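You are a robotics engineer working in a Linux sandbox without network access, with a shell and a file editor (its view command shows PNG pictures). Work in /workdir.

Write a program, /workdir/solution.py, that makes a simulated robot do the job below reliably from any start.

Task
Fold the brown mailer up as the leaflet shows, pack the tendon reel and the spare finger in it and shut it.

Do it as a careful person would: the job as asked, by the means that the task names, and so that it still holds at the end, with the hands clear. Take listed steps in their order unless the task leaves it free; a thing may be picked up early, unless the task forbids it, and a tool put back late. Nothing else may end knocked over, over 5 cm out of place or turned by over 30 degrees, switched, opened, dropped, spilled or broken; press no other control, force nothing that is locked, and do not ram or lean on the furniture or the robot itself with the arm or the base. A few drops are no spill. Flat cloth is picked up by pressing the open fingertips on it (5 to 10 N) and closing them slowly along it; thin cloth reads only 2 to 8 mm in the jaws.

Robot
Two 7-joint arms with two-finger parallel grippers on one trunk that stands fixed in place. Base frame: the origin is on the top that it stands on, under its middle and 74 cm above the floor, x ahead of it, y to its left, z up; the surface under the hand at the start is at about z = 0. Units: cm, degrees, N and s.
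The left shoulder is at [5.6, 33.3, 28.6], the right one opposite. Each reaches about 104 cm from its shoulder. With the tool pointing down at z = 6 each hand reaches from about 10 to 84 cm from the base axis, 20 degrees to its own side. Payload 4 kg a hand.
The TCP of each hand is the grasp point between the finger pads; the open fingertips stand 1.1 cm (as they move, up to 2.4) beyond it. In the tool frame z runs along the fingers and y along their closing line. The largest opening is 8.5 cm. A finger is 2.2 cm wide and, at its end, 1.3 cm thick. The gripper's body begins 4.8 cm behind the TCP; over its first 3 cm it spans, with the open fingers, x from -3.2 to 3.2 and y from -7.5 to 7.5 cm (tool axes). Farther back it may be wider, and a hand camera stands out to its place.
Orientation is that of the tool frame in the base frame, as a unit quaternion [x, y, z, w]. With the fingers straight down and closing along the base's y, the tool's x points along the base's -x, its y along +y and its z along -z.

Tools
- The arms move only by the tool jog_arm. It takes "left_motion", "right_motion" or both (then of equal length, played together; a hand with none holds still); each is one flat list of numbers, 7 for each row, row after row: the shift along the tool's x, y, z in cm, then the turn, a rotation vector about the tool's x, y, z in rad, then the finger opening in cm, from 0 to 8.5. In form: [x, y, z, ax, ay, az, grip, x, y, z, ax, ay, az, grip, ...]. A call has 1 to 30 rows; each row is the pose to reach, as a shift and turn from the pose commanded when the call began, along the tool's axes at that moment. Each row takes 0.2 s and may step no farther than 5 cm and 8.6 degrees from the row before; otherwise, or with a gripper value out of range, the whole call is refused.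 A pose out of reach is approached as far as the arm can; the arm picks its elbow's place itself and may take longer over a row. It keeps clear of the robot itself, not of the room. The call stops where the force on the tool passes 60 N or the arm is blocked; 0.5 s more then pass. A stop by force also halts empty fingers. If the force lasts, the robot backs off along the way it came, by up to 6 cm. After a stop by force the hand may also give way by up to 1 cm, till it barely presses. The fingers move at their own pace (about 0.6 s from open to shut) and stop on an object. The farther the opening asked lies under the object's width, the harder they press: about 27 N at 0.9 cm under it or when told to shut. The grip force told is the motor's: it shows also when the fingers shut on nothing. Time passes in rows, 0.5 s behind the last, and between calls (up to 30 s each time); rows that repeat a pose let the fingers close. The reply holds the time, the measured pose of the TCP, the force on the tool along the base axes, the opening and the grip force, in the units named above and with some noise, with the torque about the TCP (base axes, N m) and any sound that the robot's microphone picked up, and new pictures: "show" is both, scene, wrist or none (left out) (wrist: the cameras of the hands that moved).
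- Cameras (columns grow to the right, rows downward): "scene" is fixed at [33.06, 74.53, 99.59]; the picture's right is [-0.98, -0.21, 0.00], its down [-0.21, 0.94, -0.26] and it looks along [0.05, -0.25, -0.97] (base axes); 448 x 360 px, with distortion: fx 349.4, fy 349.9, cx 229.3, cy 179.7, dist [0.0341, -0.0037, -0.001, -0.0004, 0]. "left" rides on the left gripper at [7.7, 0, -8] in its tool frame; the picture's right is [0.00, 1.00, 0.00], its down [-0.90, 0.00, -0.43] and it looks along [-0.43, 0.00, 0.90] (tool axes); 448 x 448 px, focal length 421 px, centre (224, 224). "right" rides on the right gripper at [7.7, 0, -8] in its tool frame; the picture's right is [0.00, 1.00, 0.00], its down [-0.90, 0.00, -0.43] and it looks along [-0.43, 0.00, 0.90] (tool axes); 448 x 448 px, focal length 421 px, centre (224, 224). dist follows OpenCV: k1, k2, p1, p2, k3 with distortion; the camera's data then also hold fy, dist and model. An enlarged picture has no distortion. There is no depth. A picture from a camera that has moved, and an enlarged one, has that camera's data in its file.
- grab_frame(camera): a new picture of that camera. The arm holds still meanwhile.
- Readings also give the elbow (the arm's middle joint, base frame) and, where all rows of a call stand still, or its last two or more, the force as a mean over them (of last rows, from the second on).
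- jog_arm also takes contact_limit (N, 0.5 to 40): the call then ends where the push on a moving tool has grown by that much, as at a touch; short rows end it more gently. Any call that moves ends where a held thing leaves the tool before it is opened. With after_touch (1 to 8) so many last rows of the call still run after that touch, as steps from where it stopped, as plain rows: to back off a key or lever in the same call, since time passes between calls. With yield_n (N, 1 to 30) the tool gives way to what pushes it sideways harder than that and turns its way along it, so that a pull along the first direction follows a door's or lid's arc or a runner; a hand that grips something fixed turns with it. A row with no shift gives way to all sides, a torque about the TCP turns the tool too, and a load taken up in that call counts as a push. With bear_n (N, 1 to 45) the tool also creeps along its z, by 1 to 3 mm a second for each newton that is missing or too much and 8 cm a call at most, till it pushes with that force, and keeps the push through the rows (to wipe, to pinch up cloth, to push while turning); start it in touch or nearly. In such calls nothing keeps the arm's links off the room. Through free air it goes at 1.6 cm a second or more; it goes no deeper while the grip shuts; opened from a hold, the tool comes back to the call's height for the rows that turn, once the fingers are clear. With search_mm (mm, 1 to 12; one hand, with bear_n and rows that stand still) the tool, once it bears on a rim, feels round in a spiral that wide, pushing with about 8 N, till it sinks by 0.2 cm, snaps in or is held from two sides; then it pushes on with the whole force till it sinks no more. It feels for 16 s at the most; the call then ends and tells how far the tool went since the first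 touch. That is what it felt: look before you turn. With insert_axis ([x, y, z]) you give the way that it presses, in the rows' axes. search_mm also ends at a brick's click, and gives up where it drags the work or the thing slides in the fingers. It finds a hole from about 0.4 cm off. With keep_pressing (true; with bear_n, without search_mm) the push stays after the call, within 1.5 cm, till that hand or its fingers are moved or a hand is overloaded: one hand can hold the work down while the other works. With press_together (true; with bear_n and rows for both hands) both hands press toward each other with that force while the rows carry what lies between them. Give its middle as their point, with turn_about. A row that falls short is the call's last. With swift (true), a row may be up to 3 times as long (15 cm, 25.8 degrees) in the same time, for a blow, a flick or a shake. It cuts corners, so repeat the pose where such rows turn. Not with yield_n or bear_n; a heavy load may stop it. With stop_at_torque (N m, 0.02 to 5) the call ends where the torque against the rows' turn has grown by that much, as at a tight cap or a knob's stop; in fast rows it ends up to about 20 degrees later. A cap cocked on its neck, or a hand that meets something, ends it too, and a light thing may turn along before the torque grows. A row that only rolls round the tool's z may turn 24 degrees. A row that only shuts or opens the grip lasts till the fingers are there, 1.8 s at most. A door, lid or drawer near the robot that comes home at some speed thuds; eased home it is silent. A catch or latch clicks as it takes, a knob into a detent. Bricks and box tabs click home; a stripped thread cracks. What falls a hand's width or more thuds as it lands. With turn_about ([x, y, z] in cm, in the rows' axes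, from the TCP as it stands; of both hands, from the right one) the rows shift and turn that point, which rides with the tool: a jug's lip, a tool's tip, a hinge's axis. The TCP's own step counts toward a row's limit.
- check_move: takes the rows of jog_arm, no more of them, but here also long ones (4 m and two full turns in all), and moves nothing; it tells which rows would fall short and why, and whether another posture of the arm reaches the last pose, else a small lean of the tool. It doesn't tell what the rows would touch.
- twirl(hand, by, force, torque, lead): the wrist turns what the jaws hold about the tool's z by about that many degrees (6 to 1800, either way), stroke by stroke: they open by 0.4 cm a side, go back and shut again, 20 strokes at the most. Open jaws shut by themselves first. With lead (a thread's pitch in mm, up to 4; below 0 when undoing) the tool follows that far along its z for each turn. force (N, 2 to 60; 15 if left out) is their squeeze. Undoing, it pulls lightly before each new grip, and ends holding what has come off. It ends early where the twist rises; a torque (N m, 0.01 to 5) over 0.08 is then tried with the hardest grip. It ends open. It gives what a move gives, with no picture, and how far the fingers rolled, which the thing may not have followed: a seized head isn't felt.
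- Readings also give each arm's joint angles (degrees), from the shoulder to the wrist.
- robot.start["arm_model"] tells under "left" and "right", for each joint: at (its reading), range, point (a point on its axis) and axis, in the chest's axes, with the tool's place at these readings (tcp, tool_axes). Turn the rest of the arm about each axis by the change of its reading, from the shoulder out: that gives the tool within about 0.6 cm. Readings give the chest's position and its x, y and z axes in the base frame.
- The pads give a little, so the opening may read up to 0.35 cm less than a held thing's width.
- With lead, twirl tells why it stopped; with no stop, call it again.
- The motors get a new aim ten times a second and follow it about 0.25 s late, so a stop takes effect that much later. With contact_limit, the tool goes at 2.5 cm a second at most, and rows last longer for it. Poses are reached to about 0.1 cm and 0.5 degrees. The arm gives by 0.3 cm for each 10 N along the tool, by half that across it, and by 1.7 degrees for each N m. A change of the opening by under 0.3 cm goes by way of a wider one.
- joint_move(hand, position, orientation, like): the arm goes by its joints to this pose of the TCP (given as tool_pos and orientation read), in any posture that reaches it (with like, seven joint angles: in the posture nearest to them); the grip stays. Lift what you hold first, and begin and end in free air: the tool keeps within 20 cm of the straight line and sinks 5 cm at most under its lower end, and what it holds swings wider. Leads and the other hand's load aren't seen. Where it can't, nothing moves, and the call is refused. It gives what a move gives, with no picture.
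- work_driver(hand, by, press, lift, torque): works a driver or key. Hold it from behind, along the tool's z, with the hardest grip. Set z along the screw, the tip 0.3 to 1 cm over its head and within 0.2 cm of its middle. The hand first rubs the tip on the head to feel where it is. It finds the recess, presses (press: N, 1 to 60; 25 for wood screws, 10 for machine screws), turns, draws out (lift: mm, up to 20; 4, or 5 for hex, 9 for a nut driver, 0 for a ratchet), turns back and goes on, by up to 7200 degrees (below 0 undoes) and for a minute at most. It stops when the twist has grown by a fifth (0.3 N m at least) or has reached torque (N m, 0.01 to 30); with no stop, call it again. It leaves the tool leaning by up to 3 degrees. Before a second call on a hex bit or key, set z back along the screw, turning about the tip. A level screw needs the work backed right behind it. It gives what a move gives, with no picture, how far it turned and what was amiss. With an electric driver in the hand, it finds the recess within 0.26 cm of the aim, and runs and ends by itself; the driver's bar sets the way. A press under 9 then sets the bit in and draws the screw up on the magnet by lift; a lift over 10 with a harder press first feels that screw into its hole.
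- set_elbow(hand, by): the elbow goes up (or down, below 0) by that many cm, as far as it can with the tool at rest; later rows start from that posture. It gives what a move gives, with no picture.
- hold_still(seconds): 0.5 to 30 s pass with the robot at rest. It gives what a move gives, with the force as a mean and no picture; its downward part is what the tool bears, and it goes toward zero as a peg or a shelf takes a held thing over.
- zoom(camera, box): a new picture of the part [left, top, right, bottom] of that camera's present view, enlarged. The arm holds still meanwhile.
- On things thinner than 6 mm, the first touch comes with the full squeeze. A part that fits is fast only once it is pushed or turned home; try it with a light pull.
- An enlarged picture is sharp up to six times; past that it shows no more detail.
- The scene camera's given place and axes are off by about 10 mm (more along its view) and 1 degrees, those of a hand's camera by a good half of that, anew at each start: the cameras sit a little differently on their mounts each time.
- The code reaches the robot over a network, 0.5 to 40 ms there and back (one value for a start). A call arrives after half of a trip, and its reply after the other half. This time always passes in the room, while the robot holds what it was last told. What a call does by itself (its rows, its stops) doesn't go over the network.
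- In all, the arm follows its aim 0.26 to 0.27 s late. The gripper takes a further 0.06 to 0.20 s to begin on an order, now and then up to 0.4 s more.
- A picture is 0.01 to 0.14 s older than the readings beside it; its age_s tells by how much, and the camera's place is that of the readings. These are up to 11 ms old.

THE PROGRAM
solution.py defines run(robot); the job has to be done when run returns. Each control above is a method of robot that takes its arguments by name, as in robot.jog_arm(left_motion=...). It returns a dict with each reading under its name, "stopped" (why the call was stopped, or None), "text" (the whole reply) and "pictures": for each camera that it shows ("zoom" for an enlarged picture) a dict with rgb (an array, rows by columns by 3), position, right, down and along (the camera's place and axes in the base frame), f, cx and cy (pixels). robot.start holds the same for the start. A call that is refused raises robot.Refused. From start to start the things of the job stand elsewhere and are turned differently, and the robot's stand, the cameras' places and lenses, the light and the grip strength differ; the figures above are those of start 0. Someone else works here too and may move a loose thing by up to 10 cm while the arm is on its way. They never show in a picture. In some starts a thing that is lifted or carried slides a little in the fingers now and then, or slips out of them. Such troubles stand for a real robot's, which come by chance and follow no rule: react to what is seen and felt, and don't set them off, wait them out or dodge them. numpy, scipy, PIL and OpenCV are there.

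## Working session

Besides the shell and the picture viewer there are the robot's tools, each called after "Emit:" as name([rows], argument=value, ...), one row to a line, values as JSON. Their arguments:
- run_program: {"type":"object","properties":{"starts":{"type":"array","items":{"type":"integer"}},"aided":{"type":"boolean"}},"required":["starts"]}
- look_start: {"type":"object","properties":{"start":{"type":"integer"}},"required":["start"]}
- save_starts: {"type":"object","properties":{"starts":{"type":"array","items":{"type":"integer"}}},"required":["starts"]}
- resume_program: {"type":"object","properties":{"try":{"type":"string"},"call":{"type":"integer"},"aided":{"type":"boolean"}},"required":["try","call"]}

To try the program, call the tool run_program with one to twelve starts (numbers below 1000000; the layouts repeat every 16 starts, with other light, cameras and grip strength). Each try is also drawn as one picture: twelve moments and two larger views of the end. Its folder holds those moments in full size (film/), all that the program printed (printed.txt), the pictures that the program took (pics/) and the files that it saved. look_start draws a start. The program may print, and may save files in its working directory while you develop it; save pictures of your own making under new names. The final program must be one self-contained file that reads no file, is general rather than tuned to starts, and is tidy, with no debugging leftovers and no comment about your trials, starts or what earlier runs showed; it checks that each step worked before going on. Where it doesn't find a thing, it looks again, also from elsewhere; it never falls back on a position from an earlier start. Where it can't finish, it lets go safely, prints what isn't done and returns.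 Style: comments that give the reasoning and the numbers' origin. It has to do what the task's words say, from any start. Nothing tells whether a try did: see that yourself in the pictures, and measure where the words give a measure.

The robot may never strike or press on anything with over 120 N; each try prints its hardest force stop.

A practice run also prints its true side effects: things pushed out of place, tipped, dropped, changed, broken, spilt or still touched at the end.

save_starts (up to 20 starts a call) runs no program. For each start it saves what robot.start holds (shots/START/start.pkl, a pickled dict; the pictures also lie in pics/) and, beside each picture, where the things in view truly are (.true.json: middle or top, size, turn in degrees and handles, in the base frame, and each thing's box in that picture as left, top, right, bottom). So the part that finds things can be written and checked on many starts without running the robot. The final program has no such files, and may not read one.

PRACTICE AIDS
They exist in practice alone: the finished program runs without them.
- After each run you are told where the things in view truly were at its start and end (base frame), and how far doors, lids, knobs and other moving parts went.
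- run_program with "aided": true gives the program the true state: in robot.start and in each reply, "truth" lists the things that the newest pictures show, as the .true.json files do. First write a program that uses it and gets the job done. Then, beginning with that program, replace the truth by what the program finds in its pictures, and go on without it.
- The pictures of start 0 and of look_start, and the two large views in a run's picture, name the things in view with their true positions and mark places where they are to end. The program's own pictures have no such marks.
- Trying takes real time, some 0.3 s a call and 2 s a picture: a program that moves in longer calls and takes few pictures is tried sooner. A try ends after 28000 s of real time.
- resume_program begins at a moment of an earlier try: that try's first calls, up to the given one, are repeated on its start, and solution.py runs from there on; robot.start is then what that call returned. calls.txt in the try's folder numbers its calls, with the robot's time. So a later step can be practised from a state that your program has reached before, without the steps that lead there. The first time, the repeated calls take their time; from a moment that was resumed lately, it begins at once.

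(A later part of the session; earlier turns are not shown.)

Emit:
run_program(starts=[109,110,108,104,107,100,101,102,103,105,97,99])

```text
start 109: the program ran to its end; ended at 621 s after 278 calls; force stops 0; side effects: none; picture: runs/081_start109/film.png
truly, at the start (base frame, cm): brown mailer middle [12.5, 10.9, 0.1], turned -80.0 degrees; tendon reel middle [18.9, 32.5, 0.9], turned -85.0 degrees; brown mailer inside top [12.8, 11.0, 0.3], turned -80.0 degrees; spare finger middle [33.0, 35.0, 1.0], turned -45.0 degrees; leaflet middle [49.2, 5.1, 13.3], turned -93.0 degrees; brown mailer right lid wing middle [30.1, 3.8, 0.1], turned to 0.0 degrees (shut 90.0, open 0.0); brown mailer tuck flap middle [36.0, 14.9, 0.1], turned to -0.0 degrees (shut 90.0, open 0.0); brown mailer lid middle [28.4, 13.6, 0.1], turned to -0.0 degrees (shut 90.0, open 0.0); lid middle [15.0, 62.0, 27.4], turned -90.0 degrees; silica gel jar middle [15.0, 62.0, 21.9], turned -90.0 degrees; brown mailer right back ear middle [22.1, 1.7, 0.1], turned to 0.0 degrees (shut 90.0, open 0.0); brown mailer back wall middle [20.5, 12.3, 0.1], turned to -0.0 degrees (shut 90.0, open 0.0); brown mailer left lid wing middle [26.8, 23.4, 0.1], turned to 0.0 degrees (shut 90.0, open 0.0); brown mailer right outer wall middle [14.4, -0.7, 0.1], turned to -0.0 degrees (shut 90.0, open 0.0); brown mailer right wall top middle [15.0, -3.9, 0.1], turned to -0.0 degrees (shut 90.0, open 0.0); desiccant pot middle [13.0, 74.0, 17.8], turned -90.0 degrees
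truly, at the end (base frame, cm): brown mailer middle [27.6, -37.5, 0.1], turned -44.0 degrees; tendon reel middle [18.9, 32.5, 0.9], turned -85.0 degrees; brown mailer inside top [27.9, -37.2, 0.3], turned -44.0 degrees; corner printer control box middle [-58.7, -51.7, 7.3], turned 167.0 degrees; brown mailer left lid wing middle [31.8, -19.0, 0.1], turned to 0.1 degrees (shut 90.0, open 0.0); brown mailer lid middle [38.9, -25.9, 0.1], turned to 0.0 degrees (shut 90.0, open 0.0); brown mailer tuck flap middle [44.2, -20.4, 0.1], turned to -0.0 degrees (shut 90.0, open 0.0); brown mailer left back ear middle [25.6, -24.4, 0.1], turned to 0.3 degrees (shut 90.0, open 0.0); brown mailer back wall middle [33.3, -31.7, 0.1], turned to 0.0 degrees (shut 90.0, open 0.0); brown mailer right lid wing middle [46.1, -32.9, 0.1], turned to 0.1 degrees (shut 90.0, open 0.0); brown mailer right back ear middle [40.8, -39.2, 0.1], turned to 0.5 degrees (shut 90.0, open 0.0); brown mailer left outer wall middle [19.2, -29.3, 0.1], turned to 0.1 degrees (shut 90.0, open 0.0); brown mailer left wall top middle [16.8, -27.0, 0.1], turned to 0.0 degrees (shut 90.0, open 0.0); brown mailer front wall middle [23.4, -41.9, 2.9], turned to 70.6 degrees (shut 90.0, open 0.0); brown mailer left front ear middle [15.7, -34.5, 2.8], turned to -1.0 degrees (shut 90.0, open 0.0); brown mailer left inner wall middle [14.5, -24.8, 0.1], turned to -0.0 degrees (shut 90.0, open 0.0)
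truly, parts that move: brown mailer right lid wing turns from 90 (shut) to 0 (open) degrees: 0 at the start, 0 to 0.1 on the way, 0.1 at the end; brown mailer tuck flap turns from 90 (shut) to 0 (open) degrees: -0 at the start, -0 to -0 on the way, -0 at the end; brown mailer lid turns from 90 (shut) to 0 (open) degrees: -0 at the start, -0 to 0.1 on the way, 0 at the end; brown mailer right back ear turns from 90 (shut) to 0 (open) degrees: 0 at the start, 0 to 0.5 on the way, 0.5 at the end; brown mailer back wall turns from 90 (shut) to 0 (open) degrees: -0 at the start, -0 to 0.1 on the way, 0 at the end; brown mailer left lid wing turns from 90 (shut) to 0 (open) degrees: 0 at the start, 0 to 0.1 on the way, 0.1 at the end; brown mailer right outer wall turns from 90 (shut) to 0 (open) degrees: -0 at the start, -0 to 0.1 on the way, 0 at the end; brown mailer right wall top turns from 90 (shut) to 0 (open) degrees: -0 at the start, -0.1 to 0.4 on the way, 0.1 at the end
Giving up: it failed time and again. Not done: raise the back wall; set the back wall upright; fold in the lef

start 110: the program ran to its end; ended at 1386 s after 553 calls; force stops 0; side effects: none; picture: runs/081_start110/film.png
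truly, at the start (base frame, cm): brown mailer middle [19.0, -21.0, 0.1], turned 99.0 degrees; tendon reel middle [28.0, -43.8, 0.9], turned 81.0 degrees; brown mailer inside top [18.6, -21.1, 0.3], turned 99.0 degrees; spare finger middle [19.8, -55.6, 1.0], turned -101.0 degrees; lid middle [10.0, -77.0, 27.4], turned 90.0 degrees; silica gel jar middle [10.0, -77.0, 21.9], turned 90.0 degrees; brown mailer left inner wall middle [21.9, -39.1, 0.1], turned to -0.0 degrees (shut 90.0, open 0.0); brown mailer left wall top middle [21.4, -35.9, 0.1], turned to -0.0 degrees (shut 90.0, open 0.0); brown mailer right front ear middle [25.3, -9.2, 0.1], turned to -0.0 degrees (shut 90.0, open 0.0); brown mailer left front ear middle [28.6, -30.3, 0.1], turned to -0.0 degrees (shut 90.0, open 0.0); brown mailer front wall middle [27.1, -19.7, 0.1], turned to 0.0 degrees (shut 90.0, open 0.0); brown mailer left outer wall middle [20.9, -32.6, 0.1], turned to -0.0 degrees (shut 90.0, open 0.0); desiccant pot middle [12.0, -89.0, 17.8], turned 90.0 degrees; brown mailer right outer wall middle [17.2, -9.4, 0.1], turned to -0.0 degrees (shut 90.0, open 0.0); brown mailer right wall top middle [16.7, -6.1, 0.1], turned to -0.0 degrees (shut 90.0, open 0.0); brown mailer left back ear middle [12.8, -32.8, 0.1], turned to 0.0 degrees (shut 90.0, open 0.0)
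truly, at the end (base frame, cm): brown mailer middle [21.9, -6.9, 0.1], turned -52.0 degrees; brown mailer right wall top middle [27.1, -13.5, 6.2], turned to 87.1 degrees (shut 90.0, open 0.0); brown mailer lid middle [21.9, -6.9, 6.1], turned to 89.7 degrees (shut 90.0, open 0.0); brown mailer left wall top middle [16.7, -0.2, 6.2], turned to 91.4 degrees (shut 90.0, open 0.0); brown mailer tuck flap middle [18.0, -9.9, 3.3], turned to 89.9 degrees (shut 90.0, open 0.0); brown mailer front wall middle [17.8, -10.1, 3.1], turned to 89.0 degrees (shut 90.0, open 0.0); brown mailer back wall middle [25.9, -3.8, 3.2], turned to 91.3 degrees (shut 90.0, open 0.0); brown mailer right lid wing middle [26.5, -12.8, 3.9], turned to 96.6 degrees (shut 90.0, open 0.0); brown mailer right inner wall middle [26.9, -13.3, 3.3], turned to 92.2 degrees (shut 90.0, open 0.0); brown mailer right outer wall middle [27.3, -13.8, 3.2], turned to 89.5 degrees (shut 90.0, open 0.0); brown mailer left inner wall middle [16.9, -0.5, 3.2], turned to 87.9 degrees (shut 90.0, open 0.0); brown mailer left outer wall middle [16.5, 0.0, 3.2], turned to 89.6 degrees (shut 90.0, open 0.0); leaflet middle [-22.7, -26.1, 13.3], turned 95.0 degrees
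truly, parts that move: brown mailer left inner wall turns from 90 (shut) to 0 (open) degrees: -0 at the start, -0 to 107.5 on the way, 87.9 at the end; brown mailer left wall top turns from 90 (shut) to 0 (open) degrees: -0 at the start, -0 to 92.4 on the way, 91.4 at the end; brown mailer right front ear turns from 90 (shut) to 0 (open) degrees: -0 at the start, -0.8 to 90 on the way, 89.4 at the end; brown mailer left front ear turns from 90 (shut) to 0 (open) degrees: -0 at the start, -0.8 to 89.9 on the way, 89.4 at the end; brown mailer front wall turns from 90 (shut) to 0 (open) degrees: 0 at the start, 0 to 93.9 on the way, 89 at the end; brown mailer left outer wall turns from 90 (shut) to 0 (open) degrees: -0 at the start, -0.6 to 90.4 on the way, 89.6 at the end; brown mailer right outer wall turns from 90 (shut) to 0 (open) degrees: -0 at the start, -7.5 to 90.4 on the way, 89.5 at the end; brown mailer right wall top turns from 90 (shut) to 0 (open) degrees: -0 at the start, -1 to 93.8 on the way, 87.1 at the end
The mailer is folded, packed and shut.

start 108: the program ran to its end; ended at 1405 s after 585 calls; force stops 0; side effects: none; picture: runs/081_start108/film.png
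truly, at the start (base frame, cm): brown mailer middle [17.5, 20.1, 0.1], turned -76.0 degrees; tendon reel middle [40.1, 41.9, 0.9], turned -162.0 degrees; brown mailer inside top [17.9, 20.2, 0.3], turned -76.0 degrees; spare finger middle [27.2, 47.2, 1.0], turned -86.0 degrees; lid middle [54.4, 61.5, 27.4], turned -135.0 degrees; silica gel jar middle [54.4, 61.5, 21.9], turned -135.0 degrees; leaflet middle [47.7, 7.7, 13.3], turned -130.0 degrees; desiccant pot middle [61.5, 71.4, 17.8], turned -135.0 degrees; brown mailer right lid wing middle [35.7, 14.5, 0.1], turned to 0.0 degrees (shut 90.0, open 0.0); brown mailer right back ear middle [27.9, 11.8, 0.1], turned to 0.0 degrees (shut 90.0, open 0.0); brown mailer right inner wall middle [22.1, 2.4, 0.1], turned to -0.0 degrees (shut 90.0, open 0.0); brown mailer right wall top middle [21.3, 5.5, 0.1], turned to -0.0 degrees (shut 90.0, open 0.0); brown mailer right outer wall middle [20.5, 8.7, 0.1], turned to -0.0 degrees (shut 90.0, open 0.0); brown mailer lid middle [33.2, 24.1, 0.1], turned to -0.0 degrees (shut 90.0, open 0.0); brown mailer back wall middle [25.4, 22.1, 0.1], turned to -0.0 degrees (shut 90.0, open 0.0); brown mailer tuck flap middle [40.6, 26.0, 0.1], turned to -0.0 degrees (shut 90.0, open 0.0)
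truly, at the end (base frame, cm): brown mailer middle [32.0, 39.6, 0.1], turned 52.0 degrees; brown mailer left wall top middle [26.7, 33.0, 6.2], turned to 84.0 degrees (shut 90.0, open 0.0); brown mailer lid middle [32.0, 39.6, 6.4], turned to 86.2 degrees (shut 90.0, open 0.0); brown mailer tuck flap middle [35.8, 36.6, 3.9], turned to 93.2 degrees (shut 90.0, open 0.0); brown mailer left lid wing middle [27.4, 33.6, 4.2], turned to 96.0 degrees (shut 90.0, open 0.0); brown mailer right wall top middle [37.2, 46.2, 6.2], turned to 93.5 degrees (shut 90.0, open 0.0); brown mailer front wall middle [36.0, 36.4, 3.1], turned to 89.2 degrees (shut 90.0, open 0.0); brown mailer left inner wall middle [26.9, 33.2, 3.3], turned to 95.3 degrees (shut 90.0, open 0.0); brown mailer left outer wall middle [26.6, 32.8, 3.2], turned to 89.6 degrees (shut 90.0, open 0.0); brown mailer right lid wing middle [36.7, 45.4, 4.2], turned to 95.9 degrees (shut 90.0, open 0.0); lid middle [54.4, 61.5, 27.4], turned -135.0 degrees; brown mailer right inner wall middle [37.0, 46.0, 3.2], turned to 85.8 degrees (shut 90.0, open 0.0); brown mailer right outer wall middle [37.4, 46.5, 3.2], turned to 89.6 degrees (shut 90.0, open 0.0); silica gel jar middle [54.4, 61.5, 21.9], turned -135.0 degrees; brown mailer back wall middle [28.0, 42.7, 3.2], turned to 91.3 degrees (shut 90.0, open 0.0); leaflet middle [47.7, 7.7, 13.3], turned -130.0 degrees
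truly, parts that move: brown mailer right lid wing turns from 90 (shut) to 0 (open) degrees: 0 at the start, -6.3 to 172 on the way, 95.9 at the end; brown mailer right back ear turns from 90 (shut) to 0 (open) degrees: 0 at the start, -80.3 to 134.8 on the way, 89.5 at the end; brown mailer right inner wall turns from 90 (shut) to 0 (open) degrees: -0 at the start, -0 to 85.8 on the way, 85.8 at the end; brown mailer right wall top turns from 90 (shut) to 0 (open) degrees: -0 at the start, -0.2 to 95.1 on the way, 93.5 at the end; brown mailer right outer wall turns from 90 (shut) to 0 (open) degrees: -0 at the start, -0 to 90 on the way, 89.6 at the end; brown mailer lid turns from 90 (shut) to 0 (open) degrees: -0 at the start, -77.3 to 86.3 on the way, 86.2 at the end; brown mailer back wall turns from 90 (shut) to 0 (open) degrees: -0 at the start, -0.5 to 142.7 on the way, 91.3 at the end; brown mailer tuck flap turns from 90 (shut) to 0 (open) degrees: -0 at the start, -3 to 120 on the way, 93.2 at the end
The mailer is folded, packed and shut.

start 104: the program ran to its end; ended at 1396 s after 619 calls; force stops 0; side effects: none; picture: runs/081_start104/film.png
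truly, at the start (base frame, cm): brown mailer middle [21.5, 45.5, 0.1], turned -120.0 degrees; tendon reel middle [47.4, 50.9, 0.9], turned -120.0 degrees; brown mailer inside top [21.9, 45.3, 0.3], turned -120.0 degrees; spare finger middle [42.9, 65.3, 1.0], turned 176.0 degrees; leaflet middle [51.0, 6.7, 13.3], turned -138.0 degrees; brown mailer left lid wing middle [40.5, 46.1, 0.1], turned to 0.0 degrees (shut 90.0, open 0.0); brown mailer left back ear middle [33.8, 50.8, 0.1], turned to 0.0 degrees (shut 90.0, open 0.0); lid middle [65.1, 72.1, 27.4], turned -135.0 degrees; brown mailer left wall top middle [29.0, 58.6, 0.1], turned to -0.0 degrees (shut 90.0, open 0.0); brown mailer left outer wall middle [27.4, 55.7, 0.1], turned to -0.0 degrees (shut 90.0, open 0.0); brown mailer left inner wall middle [30.6, 61.4, 0.1], turned to -0.0 degrees (shut 90.0, open 0.0); brown mailer lid middle [35.5, 37.5, 0.1], turned to -0.0 degrees (shut 90.0, open 0.0); silica gel jar middle [65.1, 72.1, 21.9], turned -135.0 degrees; brown mailer back wall middle [28.6, 41.5, 0.1], turned to -0.0 degrees (shut 90.0, open 0.0); brown mailer tuck flap middle [42.2, 33.6, 0.1], turned to -0.0 degrees (shut 90.0, open 0.0); brown mailer left front ear middle [19.9, 58.8, 0.1], turned to -0.0 degrees (shut 90.0, open 0.0)
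truly, at the end (base frame, cm): brown mailer middle [30.4, 41.1, 0.1], turned 56.0 degrees; brown mailer left wall top middle [25.8, 34.1, 6.2], turned to 84.7 degrees (shut 90.0, open 0.0); brown mailer right wall top middle [35.1, 48.2, 6.2], turned to 83.3 degrees (shut 90.0, open 0.0); brown mailer left front ear middle [28.2, 32.5, 3.0], turned to 89.4 degrees (shut 90.0, open 0.0); brown mailer left lid wing middle [26.4, 34.8, 4.0], turned to 96.0 degrees (shut 90.0, open 0.0); brown mailer lid middle [30.4, 41.1, 6.2], turned to 88.4 degrees (shut 90.0, open 0.0); brown mailer right front ear middle [37.5, 46.5, 3.0], turned to 89.4 degrees (shut 90.0, open 0.0); brown mailer tuck flap middle [34.6, 38.4, 3.5], turned to 91.2 degrees (shut 90.0, open 0.0); leaflet middle [51.0, 6.7, 13.3], turned -138.0 degrees; brown mailer left inner wall middle [26.0, 34.3, 3.3], turned to 94.5 degrees (shut 90.0, open 0.0); brown mailer front wall middle [34.8, 38.3, 3.1], turned to 89.1 degrees (shut 90.0, open 0.0); brown mailer left outer wall middle [25.6, 33.8, 3.2], turned to 89.6 degrees (shut 90.0, open 0.0); brown mailer right lid wing middle [34.6, 47.3, 4.0], turned to 95.7 degrees (shut 90.0, open 0.0); brown mailer right inner wall middle [34.9, 47.9, 3.3], turned to 96.0 degrees (shut 90.0, open 0.0); brown mailer right outer wall middle [35.3, 48.4, 3.2], turned to 89.6 degrees (shut 90.0, open 0.0); brown mailer back wall middle [26.2, 43.9, 3.2], turned to 91.3 degrees (shut 90.0, open 0.0)
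truly, parts that move: brown mailer left lid wing turns from 90 (shut) to 0 (open) degrees: 0 at the start, -5.1 to 172 on the way, 96 at the end; brown mailer left back ear turns from 90 (shut) to 0 (open) degrees: 0 at the start, -80.3 to 133.9 on the way, 89.5 at the end; brown mailer left wall top turns from 90 (shut) to 0 (open) degrees: -0 at the start, -0 to 90.6 on the way, 84.7 at the end; brown mailer left outer wall turns from 90 (shut) to 0 (open) degrees: -0 at the start, -0.1 to 90.5 on the way, 89.6 at the end; brown mailer left inner wall turns from 90 (shut) to 0 (open) degrees: -0 at the start, -0.6 to 95.6 on the way, 94.5 at the end; brown mailer lid turns from 90 (shut) to 0 (open) degrees: -0 at the start, -77.7 to 88.4 on the way, 88.4 at the end; brown mailer back wall turns from 90 (shut) to 0 (open) degrees: -0 at the start, -0.2 to 140.4 on the way, 91.3 at the end; brown mailer tuck flap turns from 90 (shut) to 0 (open) degrees: -0 at the start, -3.5 to 122.4 on the way, 91.2 at the end
The mailer is folded, packed and shut.

start 107: the program ran to its end; ended at 1515 s after 621 calls; force stops 1, the hardest at 63 N; side effects: none; picture: runs/081_start107/film.png
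truly, at the start (base frame, cm): brown mailer middle [24.4, 33.0, 0.1], turned -64.0 degrees; tendon reel middle [29.9, 56.1, 0.9], turned 11.0 degrees; brown mailer inside top [24.7, 33.2, 0.3], turned -64.0 degrees; spare finger middle [46.9, 53.6, 1.0], turned -49.0 degrees; silica gel jar middle [61.5, 68.6, 21.9], turned -135.0 degrees; lid middle [61.5, 68.6, 27.4], turned -135.0 degrees; leaflet middle [47.5, 7.9, 13.3], turned -124.0 degrees; brown mailer tuck flap middle [45.7, 43.6, 0.1], turned to -0.0 degrees (shut 90.0, open 0.0); brown mailer left lid wing middle [34.5, 49.2, 0.1], turned to 0.0 degrees (shut 90.0, open 0.0); brown mailer lid middle [38.9, 40.2, 0.1], turned to -0.0 degrees (shut 90.0, open 0.0); desiccant pot middle [68.6, 78.5, 17.8], turned -135.0 degrees; brown mailer right inner wall middle [32.5, 16.7, 0.1], turned to -0.0 degrees (shut 90.0, open 0.0); brown mailer right wall top middle [31.1, 19.5, 0.1], turned to -0.0 degrees (shut 90.0, open 0.0); brown mailer right lid wing middle [43.3, 31.3, 0.1], turned to 0.0 degrees (shut 90.0, open 0.0); brown mailer left back ear middle [26.8, 46.1, 0.1], turned to 0.0 degrees (shut 90.0, open 0.0); brown mailer right outer wall middle [29.6, 22.5, 0.1], turned to -0.0 degrees (shut 90.0, open 0.0)
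truly, at the end (base frame, cm): brown mailer middle [35.0, 33.7, 0.1], turned 52.0 degrees; leaflet middle [47.5, 7.9, 13.3], turned -124.0 degrees; brown mailer right wall top middle [40.1, 40.4, 6.2], turned to 90.0 degrees (shut 90.0, open 0.0); brown mailer left wall top middle [29.8, 27.0, 6.2], turned to 85.7 degrees (shut 90.0, open 0.0); brown mailer right front ear middle [42.4, 38.6, 3.0], turned to 89.4 degrees (shut 90.0, open 0.0); brown mailer lid middle [35.0, 33.7, 6.2], turned to 89.0 degrees (shut 90.0, open 0.0); brown mailer right lid wing middle [39.6, 39.6, 3.9], turned to 95.8 degrees (shut 90.0, open 0.0); brown mailer tuck flap middle [38.9, 30.7, 3.4], turned to 90.6 degrees (shut 90.0, open 0.0); brown mailer front wall middle [39.1, 30.5, 3.1], turned to 89.1 degrees (shut 90.0, open 0.0); brown mailer left front ear middle [32.1, 25.2, 3.0], turned to 89.4 degrees (shut 90.0, open 0.0); brown mailer right inner wall middle [39.9, 40.1, 3.2], turned to 89.3 degrees (shut 90.0, open 0.0); brown mailer right outer wall middle [40.3, 40.6, 3.2], turned to 89.5 degrees (shut 90.0, open 0.0); brown mailer left lid wing middle [30.4, 27.7, 3.9], turned to 96.0 degrees (shut 90.0, open 0.0); brown mailer left inner wall middle [30.0, 27.2, 3.3], turned to 93.6 degrees (shut 90.0, open 0.0); brown mailer left outer wall middle [29.6, 26.7, 3.2], turned to 89.6 degrees (shut 90.0, open 0.0); brown mailer back wall middle [31.0, 36.7, 3.2], turned to 91.3 degrees (shut 90.0, open 0.0)
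truly, parts that move: brown mailer tuck flap turns from 90 (shut) to 0 (open) degrees: -0 at the start, -1.5 to 114.9 on the way, 90.6 at the end; brown mailer left lid wing turns from 90 (shut) to 0 (open) degrees: 0 at the start, -1.2 to 172 on the way, 96 at the end; brown mailer lid turns from 90 (shut) to 0 (open) degrees: -0 at the start, -80.3 to 89.1 on the way, 89 at the end; brown mailer right inner wall turns from 90 (shut) to 0 (open) degrees: -0 at the start, -0.5 to 89.3 on the way, 89.3 at the end; brown mailer right wall top turns from 90 (shut) to 0 (open) degrees: -0 at the start, -0.8 to 91.5 on the way, 90 at the end; brown mailer right lid wing turns from 90 (shut) to 0 (open) degrees: 0 at the start, -3.5 to 172 on the way, 95.8 at the end; brown mailer left back ear turns from 90 (shut) to 0 (open) degrees: 0 at the start, -45.6 to 133.7 on the way, 89.5 at the end; brown mailer right outer wall turns from 90 (shut) to 0 (open) degrees: -0 at the start, -0.2 to 89.9 on the way, 89.5 at the end
The mailer is folded, packed and shut.

start 100: the program ran to its end; ended at 1502 s after 609 calls; force stops 0; side effects: none; picture: runs/081_start100/film.png
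truly, at the start (base frame, cm): brown mailer middle [29.5, 40.4, 0.1], turned 173.0 degrees; tendon reel middle [62.4, 61.5, 0.9], turned -93.0 degrees; brown mailer inside top [29.4, 40.0, 0.3], turned 173.0 degrees; spare finger middle [40.8, 59.9, 1.0], turned 36.0 degrees; brown mailer left front ear middle [41.0, 47.0, 0.1], turned to -0.0 degrees (shut 90.0, open 0.0); brown mailer tuck flap middle [26.6, 16.7, 0.1], turned to -0.0 degrees (shut 90.0, open 0.0); brown mailer front wall middle [30.4, 48.4, 0.1], turned to 0.0 degrees (shut 90.0, open 0.0); brown mailer left lid wing middle [37.4, 23.1, 0.1], turned to 0.0 degrees (shut 90.0, open 0.0); brown mailer left outer wall middle [41.1, 38.9, 0.1], turned to -0.0 degrees (shut 90.0, open 0.0); brown mailer left wall top middle [44.4, 38.6, 0.1], turned to -0.0 degrees (shut 90.0, open 0.0); brown mailer right front ear middle [19.8, 49.6, 0.1], turned to -0.0 degrees (shut 90.0, open 0.0); brown mailer lid middle [27.5, 24.3, 0.1], turned to -0.0 degrees (shut 90.0, open 0.0); brown mailer left inner wall middle [47.6, 38.2, 0.1], turned to -0.0 degrees (shut 90.0, open 0.0); brown mailer left back ear middle [39.1, 31.1, 0.1], turned to 0.0 degrees (shut 90.0, open 0.0); brown mailer right outer wall middle [17.8, 41.8, 0.1], turned to -0.0 degrees (shut 90.0, open 0.0); brown mailer back wall middle [28.5, 32.3, 0.1], turned to -0.0 degrees (shut 90.0, open 0.0)
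truly, at the end (base frame, cm): brown mailer left wall top middle [39.6, 22.5, 6.2], turned to 83.5 degrees (shut 90.0, open 0.0); brown mailer left lid wing middle [39.3, 23.4, 4.0], turned to 96.1 degrees (shut 90.0, open 0.0); leaflet middle [68.6, 30.7, 13.3], turned -134.0 degrees; brown mailer left outer wall middle [39.7, 22.2, 3.2], turned to 89.6 degrees (shut 90.0, open 0.0); brown mailer left inner wall middle [39.5, 22.8, 3.3], turned to 95.8 degrees (shut 90.0, open 0.0); brown mailer left front ear middle [42.3, 23.6, 3.0], turned to 89.4 degrees (shut 90.0, open 0.0); brown mailer lid middle [36.5, 30.4, 6.2], turned to 88.6 degrees (shut 90.0, open 0.0); brown mailer tuck flap middle [41.1, 32.2, 3.5], turned to 91.0 degrees (shut 90.0, open 0.0); brown mailer front wall middle [41.4, 32.3, 3.1], turned to 89.3 degrees (shut 90.0, open 0.0); brown mailer back wall middle [31.8, 28.5, 3.2], turned to 91.0 degrees (shut 90.0, open 0.0); brown mailer right wall top middle [33.5, 38.2, 6.2], turned to 93.8 degrees (shut 90.0, open 0.0); brown mailer right lid wing middle [33.9, 37.4, 4.0], turned to 95.9 degrees (shut 90.0, open 0.0); brown mailer right inner wall middle [33.6, 37.9, 3.2], turned to 85.5 degrees (shut 90.0, open 0.0); brown mailer right outer wall middle [33.4, 38.5, 3.2], turned to 89.6 degrees (shut 90.0, open 0.0)
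truly, parts that move: brown mailer left front ear turns from 90 (shut) to 0 (open) degrees: -0 at the start, -1 to 90 on the way, 89.4 at the end; brown mailer tuck flap turns from 90 (shut) to 0 (open) degrees: -0 at the start, -1.5 to 113.4 on the way, 91 at the end; brown mailer front wall turns from 90 (shut) to 0 (open) degrees: 0 at the start, 0 to 91.3 on the way, 89.3 at the end; brown mailer left lid wing turns from 90 (shut) to 0 (open) degrees: 0 at the start, 0 to 172 on the way, 96.1 at the end; brown mailer left outer wall turns from 90 (shut) to 0 (open) degrees: -0 at the start, -0 to 90.4 on the way, 89.6 at the end; brown mailer left wall top turns from 90 (shut) to 0 (open) degrees: -0 at the start, -0 to 84.5 on the way, 83.5 at the end; brown mailer right front ear turns from 90 (shut) to 0 (open) degrees: -0 at the start, -1 to 89.5 on the way, 89.4 at the end; brown mailer lid turns from 90 (shut) to 0 (open) degrees: -0 at the start, -79.4 to 88.6 on the way, 88.6 at the end
The mailer is folded, packed and shut.

start 101: the program ran to its end; ended at 1501 s after 603 calls; force stops 0; side effects: none; picture: runs/081_start101/film.png
truly, at the start (base frame, cm): brown mailer middle [28.1, 37.4, 0.1], turned 152.0 degrees; tendon reel middle [47.4, 46.3, 0.9], turned 112.0 degrees; brown mailer inside top [27.9, 37.0, 0.3], turned 152.0 degrees; spare finger middle [35.7, 58.2, 1.0], turned -154.0 degrees; leaflet middle [45.4, 5.0, 13.3], turned -139.0 degrees; brown mailer left lid wing middle [29.3, 18.4, 0.1], turned to 0.0 degrees (shut 90.0, open 0.0); lid middle [61.5, 68.6, 27.4], turned -135.0 degrees; brown mailer left back ear middle [33.8, 25.3, 0.1], turned to 0.0 degrees (shut 90.0, open 0.0); silica gel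 jar middle [61.5, 68.6, 21.9], turned -135.0 degrees; brown mailer tuck flap middle [17.0, 16.3, 0.1], turned to -0.0 degrees (shut 90.0, open 0.0); brown mailer lid middle [20.6, 23.0, 0.1], turned to -0.0 degrees (shut 90.0, open 0.0); brown mailer left inner wall middle [44.3, 28.8, 0.1], turned to -0.0 degrees (shut 90.0, open 0.0); brown mailer left front ear middle [41.3, 39.5, 0.1], turned to -0.0 degrees (shut 90.0, open 0.0); brown mailer left wall top middle [41.4, 30.3, 0.1], turned to -0.0 degrees (shut 90.0, open 0.0); brown mailer front wall middle [31.9, 44.5, 0.1], turned to 0.0 degrees (shut 90.0, open 0.0); brown mailer left outer wall middle [38.5, 31.9, 0.1], turned to -0.0 degrees (shut 90.0, open 0.0)
truly, at the end (base frame, cm): brown mailer middle [33.3, 24.0, 0.1], turned -145.0 degrees; tendon reel middle [47.4, 46.3, 0.9], turned 112.0 degrees; brown mailer inside top [33.5, 23.7, 0.3], turned -145.0 degrees; spare finger middle [35.7, 58.2, 1.0], turned -154.0 degrees; brown mailer left lid wing middle [46.8, 21.9, 9.5], turned to 0.3 degrees (shut 90.0, open 0.0); brown mailer tuck flap middle [41.9, 11.6, 14.7], turned to 0.2 degrees (shut 90.0, open 0.0); brown mailer left front ear middle [38.1, 32.0, 3.5], turned to 87.3 degrees (shut 90.0, open 0.0); brown mailer left back ear middle [42.2, 26.3, 3.2], turned to 83.7 degrees (shut 90.0, open 0.0); brown mailer lid middle [38.6, 16.3, 9.5], turned to -42.7 degrees (shut 90.0, open 0.0); brown mailer left wall top middle [45.7, 32.5, 0.2], turned to 0.2 degrees (shut 90.0, open 0.0); brown mailer right lid wing middle [30.5, 10.6, 9.5], turned to -0.0 degrees (shut 90.0, open 0.0); brown mailer left inner wall middle [48.4, 34.4, 0.2], turned to 0.1 degrees (shut 90.0, open 0.0); brown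 mailer left outer wall middle [43.0, 30.7, 0.2], turned to 0.5 degrees (shut 90.0, open 0.0); brown mailer front wall middle [29.9, 28.9, 3.0], turned to 72.7 degrees (shut 90.0, open 0.0); brown mailer back wall middle [36.4, 19.5, 3.2], turned to 84.9 degrees (shut 90.0, open 0.0); brown mailer right inner wall middle [25.3, 18.4, 6.5], turned to 75.7 degrees (shut 90.0, open 0.0)
truly, parts that move: brown mailer left lid wing turns from 90 (shut) to 0 (open) degrees: 0 at the start, -0.5 to 1.4 on the way, 0.3 at the end; brown mailer left back ear turns from 90 (shut) to 0 (open) degrees: 0 at the start, -80.3 to 129.1 on the way, 83.7 at the end; brown mailer tuck flap turns from 90 (shut) to 0 (open) degrees: -0 at the start, -2.4 to 8 on the way, 0.2 at the end; brown mailer lid turns from 90 (shut) to 0 (open) degrees: -0 at the start, -78.3 to 35.4 on the way, -42.7 at the end; brown mailer left inner wall turns from 90 (shut) to 0 (open) degrees: -0 at the start, -0 to 1.2 on the way, 0.1 at the end; brown mailer left front ear turns from 90 (shut) to 0 (open) degrees: -0 at the start, -0.9 to 88.4 on the way, 87.3 at the end; brown mailer left wall top turns from 90 (shut) to 0 (open) degrees: -0 at the start, -0.9 to 0.4 on the way, 0.2 at the end; brown mailer front wall turns from 90 (shut) to 0 (open) degrees: 0 at the start, 0 to 93 on the way, 72.7 at the end
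Giving up: it failed time and again. Not done: roll in and lock the right side; raise the left side; roll in a

start 102: the program ran to its end; ended at 1272 s after 535 calls; force stops 0; side effects: none; picture: runs/081_start102/film.png
truly, at the start (base frame, cm): brown mailer middle [28.7, 44.7, 0.1], turned -84.0 degrees; tendon reel middle [58.1, 48.9, 0.9], turned -175.0 degrees; brown mailer inside top [29.1, 44.7, 0.3], turned -84.0 degrees; spare finger middle [49.9, 63.7, 1.0], turned -88.0 degrees; brown mailer left lid wing middle [43.9, 56.2, 0.1], turned to 0.0 degrees (shut 90.0, open 0.0); leaflet middle [53.2, 13.4, 13.3], turned -126.0 degrees; brown mailer tuck flap middle [52.4, 47.0, 0.1], turned to -0.0 degrees (shut 90.0, open 0.0); brown mailer lid middle [44.8, 46.3, 0.1], turned to -0.0 degrees (shut 90.0, open 0.0); brown mailer left back ear middle [35.6, 56.1, 0.1], turned to 0.0 degrees (shut 90.0, open 0.0); brown mailer back wall middle [36.9, 45.5, 0.1], turned to -0.0 degrees (shut 90.0, open 0.0); brown mailer left outer wall middle [27.6, 56.4, 0.1], turned to -0.0 degrees (shut 90.0, open 0.0); brown mailer left wall top middle [27.2, 59.6, 0.1], turned to -0.0 degrees (shut 90.0, open 0.0); brown mailer left inner wall middle [26.9, 62.9, 0.1], turned to -0.0 degrees (shut 90.0, open 0.0); brown mailer right lid wing middle [45.9, 36.4, 0.1], turned to 0.0 degrees (shut 90.0, open 0.0); brown mailer right inner wall middle [30.5, 26.5, 0.1], turned to -0.0 degrees (shut 90.0, open 0.0); brown mailer right back ear middle [37.7, 34.8, 0.1], turned to 0.0 degrees (shut 90.0, open 0.0)
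truly, at the end (base frame, cm): brown mailer middle [32.3, 51.7, 0.1], turned 96.0 degrees; brown mailer left wall top middle [33.2, 43.3, 6.2], turned to 82.3 degrees (shut 90.0, open 0.0); brown mailer left lid wing middle [33.1, 44.2, 3.9], turned to 95.9 degrees (shut 90.0, open 0.0); brown mailer left front ear middle [36.4, 43.6, 3.2], turned to 89.4 degrees (shut 90.0, open 0.0); brown mailer left outer wall middle [33.2, 43.0, 3.2], turned to 89.6 degrees (shut 90.0, open 0.0); brown mailer left inner wall middle [33.1, 43.6, 3.3], turned to 97.0 degrees (shut 90.0, open 0.0); brown mailer right wall top middle [31.3, 60.1, 6.2], turned to 87.4 degrees (shut 90.0, open 0.0); brown mailer lid middle [32.3, 51.7, 6.1], turned to 89.2 degrees (shut 90.0, open 0.0); brown mailer tuck flap middle [37.2, 52.2, 3.4], turned to 89.9 degrees (shut 90.0, open 0.0); brown mailer right lid wing middle [31.5, 59.1, 3.9], turned to 95.9 degrees (shut 90.0, open 0.0); brown mailer right front ear middle [34.6, 60.4, 3.2], turned to 89.4 degrees (shut 90.0, open 0.0); brown mailer front wall middle [37.7, 52.3, 3.1], turned to 83.1 degrees (shut 90.0, open 0.0); brown mailer right inner wall middle [31.4, 59.7, 3.3], turned to 91.9 degrees (shut 90.0, open 0.0); brown mailer right outer wall middle [31.3, 60.3, 3.2], turned to 89.5 degrees (shut 90.0, open 0.0); brown mailer back wall middle [27.2, 51.1, 3.2], turned to 91.3 degrees (shut 90.0, open 0.0); leaflet middle [53.2, 13.4, 13.3], turned -126.0 degrees
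truly, parts that move: brown mailer left lid wing turns from 90 (shut) to 0 (open) degrees: 0 at the start, -4.2 to 172 on the way, 95.9 at the end; brown mailer tuck flap turns from 90 (shut) to 0 (open) degrees: -0 at the start, -1.3 to 114.2 on the way, 89.9 at the end; brown mailer lid turns from 90 (shut) to 0 (open) degrees: -0 at the start, -78.4 to 89.2 on the way, 89.2 at the end; brown mailer left back ear turns from 90 (shut) to 0 (open) degrees: 0 at the start, -80.3 to 134.1 on the way, 89.5 at the end; brown mailer back wall turns from 90 (shut) to 0 (open) degrees: -0 at the start, -0.2 to 143 on the way, 91.3 at the end; brown mailer left outer wall turns from 90 (shut) to 0 (open) degrees: -0 at the start, -0 to 90.5 on the way, 89.6 at the end; brown mailer left wall top turns from 90 (shut) to 0 (open) degrees: -0 at the start, -0 to 82.9 on the way, 82.3 at the end; brown mailer left inner wall turns from 90 (shut) to 0 (open) degrees: -0 at the start, -0 to 108.8 on the way, 97 at the end
The mailer is folded, packed and shut.

start 103: the program ran to its end; ended at 1229 s after 508 calls; force stops 0; side effects: none; picture: runs/081_start103/film.png
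truly, at the start (base frame, cm): brown mailer middle [27.7, 42.6, 0.1], turned -152.0 degrees; tendon reel middle [55.9, 53.7, 0.9], turned -5.0 degrees; brown mailer inside top [27.9, 42.2, 0.3], turned -152.0 degrees; spare finger middle [44.3, 64.1, 1.0], turned 22.0 degrees; brown mailer left wall top middle [41.0, 49.6, 0.1], turned to -0.0 degrees (shut 90.0, open 0.0); brown mailer left outer wall middle [38.1, 48.1, 0.1], turned to -0.0 degrees (shut 90.0, open 0.0); brown mailer left inner wall middle [43.9, 51.1, 0.1], turned to -0.0 degrees (shut 90.0, open 0.0); brown mailer left back ear middle [40.8, 40.5, 0.1], turned to 0.0 degrees (shut 90.0, open 0.0); brown mailer left front ear middle [33.4, 54.6, 0.1], turned to -0.0 degrees (shut 90.0, open 0.0); brown mailer left lid wing middle [44.0, 32.9, 0.1], turned to 0.0 degrees (shut 90.0, open 0.0); brown mailer back wall middle [31.5, 35.4, 0.1], turned to -0.0 degrees (shut 90.0, open 0.0); brown mailer front wall middle [23.9, 49.8, 0.1], turned to 0.0 degrees (shut 90.0, open 0.0); brown mailer lid middle [35.2, 28.3, 0.1], turned to -0.0 degrees (shut 90.0, open 0.0); leaflet middle [58.0, 20.4, 13.3], turned -123.0 degrees; brown mailer tuck flap middle [38.8, 21.5, 0.1], turned to -0.0 degrees (shut 90.0, open 0.0); brown mailer right back ear middle [22.0, 30.6, 0.1], turned to 0.0 degrees (shut 90.0, open 0.0)
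truly, at the end (base frame, cm): brown mailer middle [36.9, 31.8, 0.1], turned 44.0 degrees; leaflet middle [58.0, 20.4, 13.3], turned -123.0 degrees; brown mailer left wall top middle [30.8, 25.9, 6.2], turned to 83.6 degrees (shut 90.0, open 0.0); brown mailer lid middle [36.9, 31.8, 6.1], turned to 89.3 degrees (shut 90.0, open 0.0); brown mailer tuck flap middle [40.3, 28.3, 3.4], turned to 90.4 degrees (shut 90.0, open 0.0); brown mailer front wall middle [40.5, 28.1, 3.1], turned to 89.1 degrees (shut 90.0, open 0.0); brown mailer left front ear middle [32.9, 23.8, 3.0], turned to 89.4 degrees (shut 90.0, open 0.0); brown mailer left lid wing middle [31.5, 26.6, 3.9], turned to 96.0 degrees (shut 90.0, open 0.0); brown mailer left outer wall middle [30.6, 25.7, 3.2], turned to 89.6 degrees (shut 90.0, open 0.0); brown mailer left inner wall middle [31.1, 26.2, 3.3], turned to 95.6 degrees (shut 90.0, open 0.0); brown mailer right wall top middle [42.9, 37.7, 6.2], turned to 93.3 degrees (shut 90.0, open 0.0); brown mailer right lid wing middle [42.3, 37.0, 3.9], turned to 95.5 degrees (shut 90.0, open 0.0); brown mailer right inner wall middle [42.7, 37.5, 3.2], turned to 86.0 degrees (shut 90.0, open 0.0); brown mailer right outer wall middle [43.1, 37.9, 3.2], turned to 89.6 degrees (shut 90.0, open 0.0); brown mailer back wall middle [33.4, 35.4, 3.2], turned to 91.3 degrees (shut 90.0, open 0.0)
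truly, parts that move: brown mailer left wall top turns from 90 (shut) to 0 (open) degrees: -0 at the start, -0 to 84.3 on the way, 83.6 at the end; brown mailer left outer wall turns from 90 (shut) to 0 (open) degrees: -0 at the start, -0 to 90.5 on the way, 89.6 at the end; brown mailer left inner wall turns from 90 (shut) to 0 (open) degrees: -0 at the start, -0 to 109.1 on the way, 95.6 at the end; brown mailer left back ear turns from 90 (shut) to 0 (open) degrees: 0 at the start, -80.3 to 132.9 on the way, 89.5 at the end; brown mailer left front ear turns from 90 (shut) to 0 (open) degrees: -0 at the start, -0.9 to 91.1 on the way, 89.4 at the end; brown mailer left lid wing turns from 90 (shut) to 0 (open) degrees: 0 at the start, -1 to 172 on the way, 96 at the end; brown mailer back wall turns from 90 (shut) to 0 (open) degrees: -0 at the start, -0.2 to 142.7 on the way, 91.3 at the end; brown mailer front wall turns from 90 (shut) to 0 (open) degrees: 0 at the start, 0 to 91.7 on the way, 89.1 at the end
The mailer is folded, packed and shut.

start 105: the program ran to its end; ended at 1327 s after 556 calls; force stops 1, the hardest at 63 N; side effects: none; picture: runs/081_start105/film.png
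truly, at the start (base frame, cm): brown mailer middle [26.4, 39.6, 0.1], turned -158.0 degrees; tendon reel middle [55.7, 57.7, 0.9], turned -153.0 degrees; brown mailer inside top [26.6, 39.2, 0.3], turned -158.0 degrees; spare finger middle [52.3, 42.0, 1.0], turned 34.0 degrees; lid middle [68.6, 75.7, 27.4], turned -135.0 degrees; brown mailer left inner wall middle [43.4, 46.5, 0.1], turned to -0.0 degrees (shut 90.0, open 0.0); silica gel jar middle [68.6, 75.7, 21.9], turned -135.0 degrees; brown mailer left wall top middle [40.4, 45.3, 0.1], turned to -0.0 degrees (shut 90.0, open 0.0); brown mailer left outer wall middle [37.3, 44.0, 0.1], turned to -0.0 degrees (shut 90.0, open 0.0); brown mailer left front ear middle [33.3, 51.0, 0.1], turned to -0.0 degrees (shut 90.0, open 0.0); brown mailer tuck flap middle [35.5, 17.5, 0.1], turned to -0.0 degrees (shut 90.0, open 0.0); leaflet middle [59.7, 15.3, 13.3], turned -138.0 degrees; brown mailer left back ear middle [39.3, 36.2, 0.1], turned to 0.0 degrees (shut 90.0, open 0.0); brown mailer lid middle [32.6, 24.6, 0.1], turned to -0.0 degrees (shut 90.0, open 0.0); brown mailer right lid wing middle [23.4, 20.8, 0.1], turned to 0.0 degrees (shut 90.0, open 0.0); brown mailer left lid wing middle [41.8, 28.3, 0.1], turned to 0.0 degrees (shut 90.0, open 0.0)
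truly, at the end (base frame, cm): brown mailer middle [33.4, 50.0, 0.1], turned 94.0 degrees; brown mailer left wall top middle [34.1, 41.6, 6.2], turned to 90.8 degrees (shut 90.0, open 0.0); brown mailer left front ear middle [37.0, 41.8, 3.0], turned to 89.4 degrees (shut 90.0, open 0.0); brown mailer left lid wing middle [34.0, 42.5, 3.9], turned to 96.0 degrees (shut 90.0, open 0.0); brown mailer lid middle [33.4, 50.0, 6.1], turned to 90.0 degrees (shut 90.0, open 0.0); brown mailer left outer wall middle [34.1, 41.3, 3.2], turned to 89.5 degrees (shut 90.0, open 0.0); brown mailer left inner wall middle [34.1, 41.9, 3.2], turned to 88.5 degrees (shut 90.0, open 0.0); brown mailer tuck flap middle [38.3, 50.4, 3.3], turned to 89.6 degrees (shut 90.0, open 0.0); brown mailer front wall middle [38.6, 50.4, 3.1], turned to 89.1 degrees (shut 90.0, open 0.0); brown mailer right wall top middle [32.8, 58.4, 6.2], turned to 82.3 degrees (shut 90.0, open 0.0); brown mailer back wall middle [28.4, 49.6, 3.2], turned to 91.3 degrees (shut 90.0, open 0.0); brown mailer right inner wall middle [32.8, 58.1, 3.3], turned to 97.0 degrees (shut 90.0, open 0.0); leaflet middle [59.7, 15.3, 13.3], turned -138.0 degrees; brown mailer right outer wall middle [32.7, 58.7, 3.2], turned to 89.6 degrees (shut 90.0, open 0.0); lid middle [68.6, 75.7, 27.4], turned -135.0 degrees; silica gel jar middle [68.6, 75.7, 21.9], turned -135.0 degrees
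truly, parts that move: brown mailer left inner wall turns from 90 (shut) to 0 (open) degrees: -0 at the start, -0 to 111.4 on the way, 88.5 at the end; brown mailer left wall top turns from 90 (shut) to 0 (open) degrees: -0 at the start, -0 to 91.3 on the way, 90.8 at the end; brown mailer left outer wall turns from 90 (shut) to 0 (open) degrees: -0 at the start, -1.6 to 90.6 on the way, 89.5 at the end; brown mailer left front ear turns from 90 (shut) to 0 (open) degrees: -0 at the start, -1 to 91.3 on the way, 89.4 at the end; brown mailer tuck flap turns from 90 (shut) to 0 (open) degrees: -0 at the start, -0.7 to 110.8 on the way, 89.6 at the end; brown mailer left back ear turns from 90 (shut) to 0 (open) degrees: 0 at the start, -80.3 to 129.1 on the way, 89.5 at the end; brown mailer lid turns from 90 (shut) to 0 (open) degrees: -0 at the start, -80.3 to 90 on the way, 90 at the end; brown mailer right lid wing turns from 90 (shut) to 0 (open) degrees: 0 at the start, -1.6 to 172 on the way, 95.9 at the end
The mailer is folded, packed and shut.

start 97: the program ran to its end; ended at 1348 s after 574 calls; force stops 0; side effects: none; picture: runs/081_start97/film.png
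truly, at the start (base frame, cm): brown mailer middle [24.4, 38.9, 0.1], turned -125.0 degrees; tendon reel middle [54.5, 49.3, 0.9], turned 73.0 degrees; brown mailer inside top [24.7, 38.7, 0.3], turned -125.0 degrees; spare finger middle [43.5, 65.4, 1.0], turned -147.0 degrees; leaflet middle [57.0, 15.4, 13.3], turned -140.0 degrees; brown mailer right lid wing middle [31.9, 21.5, 0.1], turned to 0.0 degrees (shut 90.0, open 0.0); brown mailer left inner wall middle [34.9, 53.9, 0.1], turned to -0.0 degrees (shut 90.0, open 0.0); brown mailer left back ear middle [37.0, 43.1, 0.1], turned to 0.0 degrees (shut 90.0, open 0.0); brown mailer left wall top middle [33.0, 51.3, 0.1], turned to -0.0 degrees (shut 90.0, open 0.0); brown mailer left outer wall middle [31.1, 48.5, 0.1], turned to -0.0 degrees (shut 90.0, open 0.0); brown mailer tuck flap middle [43.9, 25.2, 0.1], turned to -0.0 degrees (shut 90.0, open 0.0); brown mailer left lid wing middle [43.4, 37.8, 0.1], turned to 0.0 degrees (shut 90.0, open 0.0); brown mailer left front ear middle [24.0, 52.2, 0.1], turned to -0.0 degrees (shut 90.0, open 0.0); brown mailer right back ear middle [24.8, 25.6, 0.1], turned to 0.0 degrees (shut 90.0, open 0.0); brown mailer lid middle [37.6, 29.6, 0.1], turned to -0.0 degrees (shut 90.0, open 0.0); brown mailer back wall middle [31.1, 34.2, 0.1], turned to -0.0 degrees (shut 90.0, open 0.0)
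truly, at the end (base frame, cm): brown mailer left wall top middle [31.4, 41.0, 6.2], turned to 85.7 degrees (shut 90.0, open 0.0); brown mailer left front ear middle [34.3, 41.1, 3.0], turned to 89.4 degrees (shut 90.0, open 0.0); brown mailer lid middle [31.3, 49.5, 6.1], turned to 89.5 degrees (shut 90.0, open 0.0); brown mailer left lid wing middle [31.4, 41.9, 3.9], turned to 93.9 degrees (shut 90.0, open 0.0); brown mailer left inner wall middle [31.4, 41.3, 3.3], turned to 93.6 degrees (shut 90.0, open 0.0); brown mailer tuck flap middle [36.2, 49.5, 3.3], turned to 90.1 degrees (shut 90.0, open 0.0); brown mailer left outer wall middle [31.4, 40.7, 3.2], turned to 89.6 degrees (shut 90.0, open 0.0); brown mailer front wall middle [36.5, 49.5, 3.1], turned to 89.1 degrees (shut 90.0, open 0.0); brown mailer right wall top middle [31.1, 57.9, 6.2], turned to 92.7 degrees (shut 90.0, open 0.0); brown mailer back wall middle [26.2, 49.4, 3.2], turned to 91.3 degrees (shut 90.0, open 0.0); brown mailer right lid wing middle [31.2, 57.1, 3.9], turned to 92.7 degrees (shut 90.0, open 0.0); leaflet middle [57.0, 15.4, 13.3], turned -140.0 degrees; brown mailer right inner wall middle [31.2, 57.6, 3.2], turned to 86.6 degrees (shut 90.0, open 0.0); brown mailer right outer wall middle [31.1, 58.2, 3.2], turned to 89.6 degrees (shut 90.0, open 0.0)
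truly, parts that move: brown mailer right lid wing turns from 90 (shut) to 0 (open) degrees: 0 at the start, -0.5 to 167.4 on the way, 92.7 at the end; brown mailer left inner wall turns from 90 (shut) to 0 (open) degrees: -0 at the start, -0.5 to 108.9 on the way, 93.6 at the end; brown mailer left back ear turns from 90 (shut) to 0 (open) degrees: 0 at the start, -80.3 to 136 on the way, 89.5 at the end; brown mailer left wall top turns from 90 (shut) to 0 (open) degrees: -0 at the start, -0 to 86.7 on the way, 85.7 at the end; brown mailer left outer wall turns from 90 (shut) to 0 (open) degrees: -0 at the start, -0.1 to 90.6 on the way, 89.6 at the end; brown mailer tuck flap turns from 90 (shut) to 0 (open) degrees: -0 at the start, -2 to 121 on the way, 90.1 at the end; brown mailer left lid wing turns from 90 (shut) to 0 (open) degrees: 0 at the start, -3.9 to 169.7 on the way, 93.9 at the end; brown mailer left front ear turns from 90 (shut) to 0 (open) degrees: -0 at the start, -1 to 91.4 on the way, 89.4 at the end
The mailer is folded, packed and shut.

start 99: the program ran to its end; ended at 1048 s after 448 calls; force stops 0; side effects: none; picture: runs/081_start99/film.png
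truly, at the start (base frame, cm): brown mailer middle [27.3, 42.4, 0.1], turned -99.0 degrees; tendon reel middle [54.5, 58.3, 0.9], turned -154.0 degrees; brown mailer inside top [27.7, 42.3, 0.3], turned -99.0 degrees; spare finger middle [38.5, 62.0, 1.0], turned 118.0 degrees; leaflet middle [56.8, 19.4, 13.3], turned -128.0 degrees; brown mailer left lid wing middle [44.8, 49.8, 0.1], turned to 0.0 degrees (shut 90.0, open 0.0); brown mailer left back ear middle [36.8, 51.7, 0.1], turned to 0.0 degrees (shut 90.0, open 0.0); brown mailer lid middle [43.2, 40.0, 0.1], turned to -0.0 degrees (shut 90.0, open 0.0); brown mailer back wall middle [35.3, 41.2, 0.1], turned to -0.0 degrees (shut 90.0, open 0.0); brown mailer tuck flap middle [50.8, 38.8, 0.1], turned to -0.0 degrees (shut 90.0, open 0.0); brown mailer left outer wall middle [29.0, 54.0, 0.1], turned to -0.0 degrees (shut 90.0, open 0.0); lid middle [68.6, 75.7, 27.4], turned -135.0 degrees; brown mailer left wall top middle [29.5, 57.3, 0.1], turned to -0.0 degrees (shut 90.0, open 0.0); brown mailer left inner wall middle [30.0, 60.5, 0.1], turned to -0.0 degrees (shut 90.0, open 0.0); brown mailer right inner wall middle [24.5, 24.3, 0.1], turned to -0.0 degrees (shut 90.0, open 0.0); silica gel jar middle [68.6, 75.7, 21.9], turned -135.0 degrees
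truly, at the end (base frame, cm): brown mailer middle [37.0, 49.3, 0.1], turned 93.0 degrees; brown mailer left wall top middle [37.5, 40.9, 6.2], turned to 82.8 degrees (shut 90.0, open 0.0); brown mailer left front ear middle [40.4, 41.0, 3.0], turned to 89.4 degrees (shut 90.0, open 0.0); brown mailer lid middle [37.0, 49.3, 6.1], turned to 90.1 degrees (shut 90.0, open 0.0); brown mailer left lid wing middle [37.4, 41.8, 3.8], turned to 95.4 degrees (shut 90.0, open 0.0); brown mailer left inner wall middle [37.5, 41.2, 3.3], turned to 96.4 degrees (shut 90.0, open 0.0); brown mailer left outer wall middle [37.5, 40.6, 3.2], turned to 89.6 degrees (shut 90.0, open 0.0); brown mailer tuck flap middle [41.9, 49.6, 3.2], turned to 89.5 degrees (shut 90.0, open 0.0); brown mailer front wall middle [42.2, 49.6, 3.1], turned to 89.1 degrees (shut 90.0, open 0.0); leaflet middle [56.8, 19.4, 13.3], turned -128.0 degrees; brown mailer right wall top middle [36.6, 57.7, 6.2], turned to 93.5 degrees (shut 90.0, open 0.0); brown mailer back wall middle [32.0, 49.0, 3.2], turned to 91.3 degrees (shut 90.0, open 0.0); brown mailer right inner wall middle [36.6, 57.4, 3.2], turned to 85.8 degrees (shut 90.0, open 0.0); brown mailer right outer wall middle [36.6, 58.0, 3.2], turned to 89.6 degrees (shut 90.0, open 0.0); lid middle [68.6, 75.7, 27.4], turned -135.0 degrees; silica gel jar middle [68.6, 75.7, 21.9], turned -135.0 degrees
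truly, parts that move: brown mailer left lid wing turns from 90 (shut) to 0 (open) degrees: 0 at the start, 0 to 172 on the way, 95.4 at the end; brown mailer left back ear turns from 90 (shut) to 0 (open) degrees: 0 at the start, -80.3 to 135.7 on the way, 89.5 at the end; brown mailer lid turns from 90 (shut) to 0 (open) degrees: -0 at the start, -80.5 to 90.1 on the way, 90.1 at the end; brown mailer back wall turns from 90 (shut) to 0 (open) degrees: -0 at the start, -0.1 to 143.2 on the way, 91.3 at the end; brown mailer tuck flap turns from 90 (shut) to 0 (open) degrees: -0 at the start, -0.6 to 117.7 on the way, 89.5 at the end; brown mailer left outer wall turns from 90 (shut) to 0 (open) degrees: -0 at the start, -0 to 90.4 on the way, 89.6 at the end; brown mailer left wall top turns from 90 (shut) to 0 (open) degrees: -0 at the start, -0 to 82.9 on the way, 82.8 at the end; brown mailer left inner wall turns from 90 (shut) to 0 (open) degrees: -0 at the start, -0 to 108.3 on the way, 96.4 at the end
The mailer is folded, packed and shut.
```

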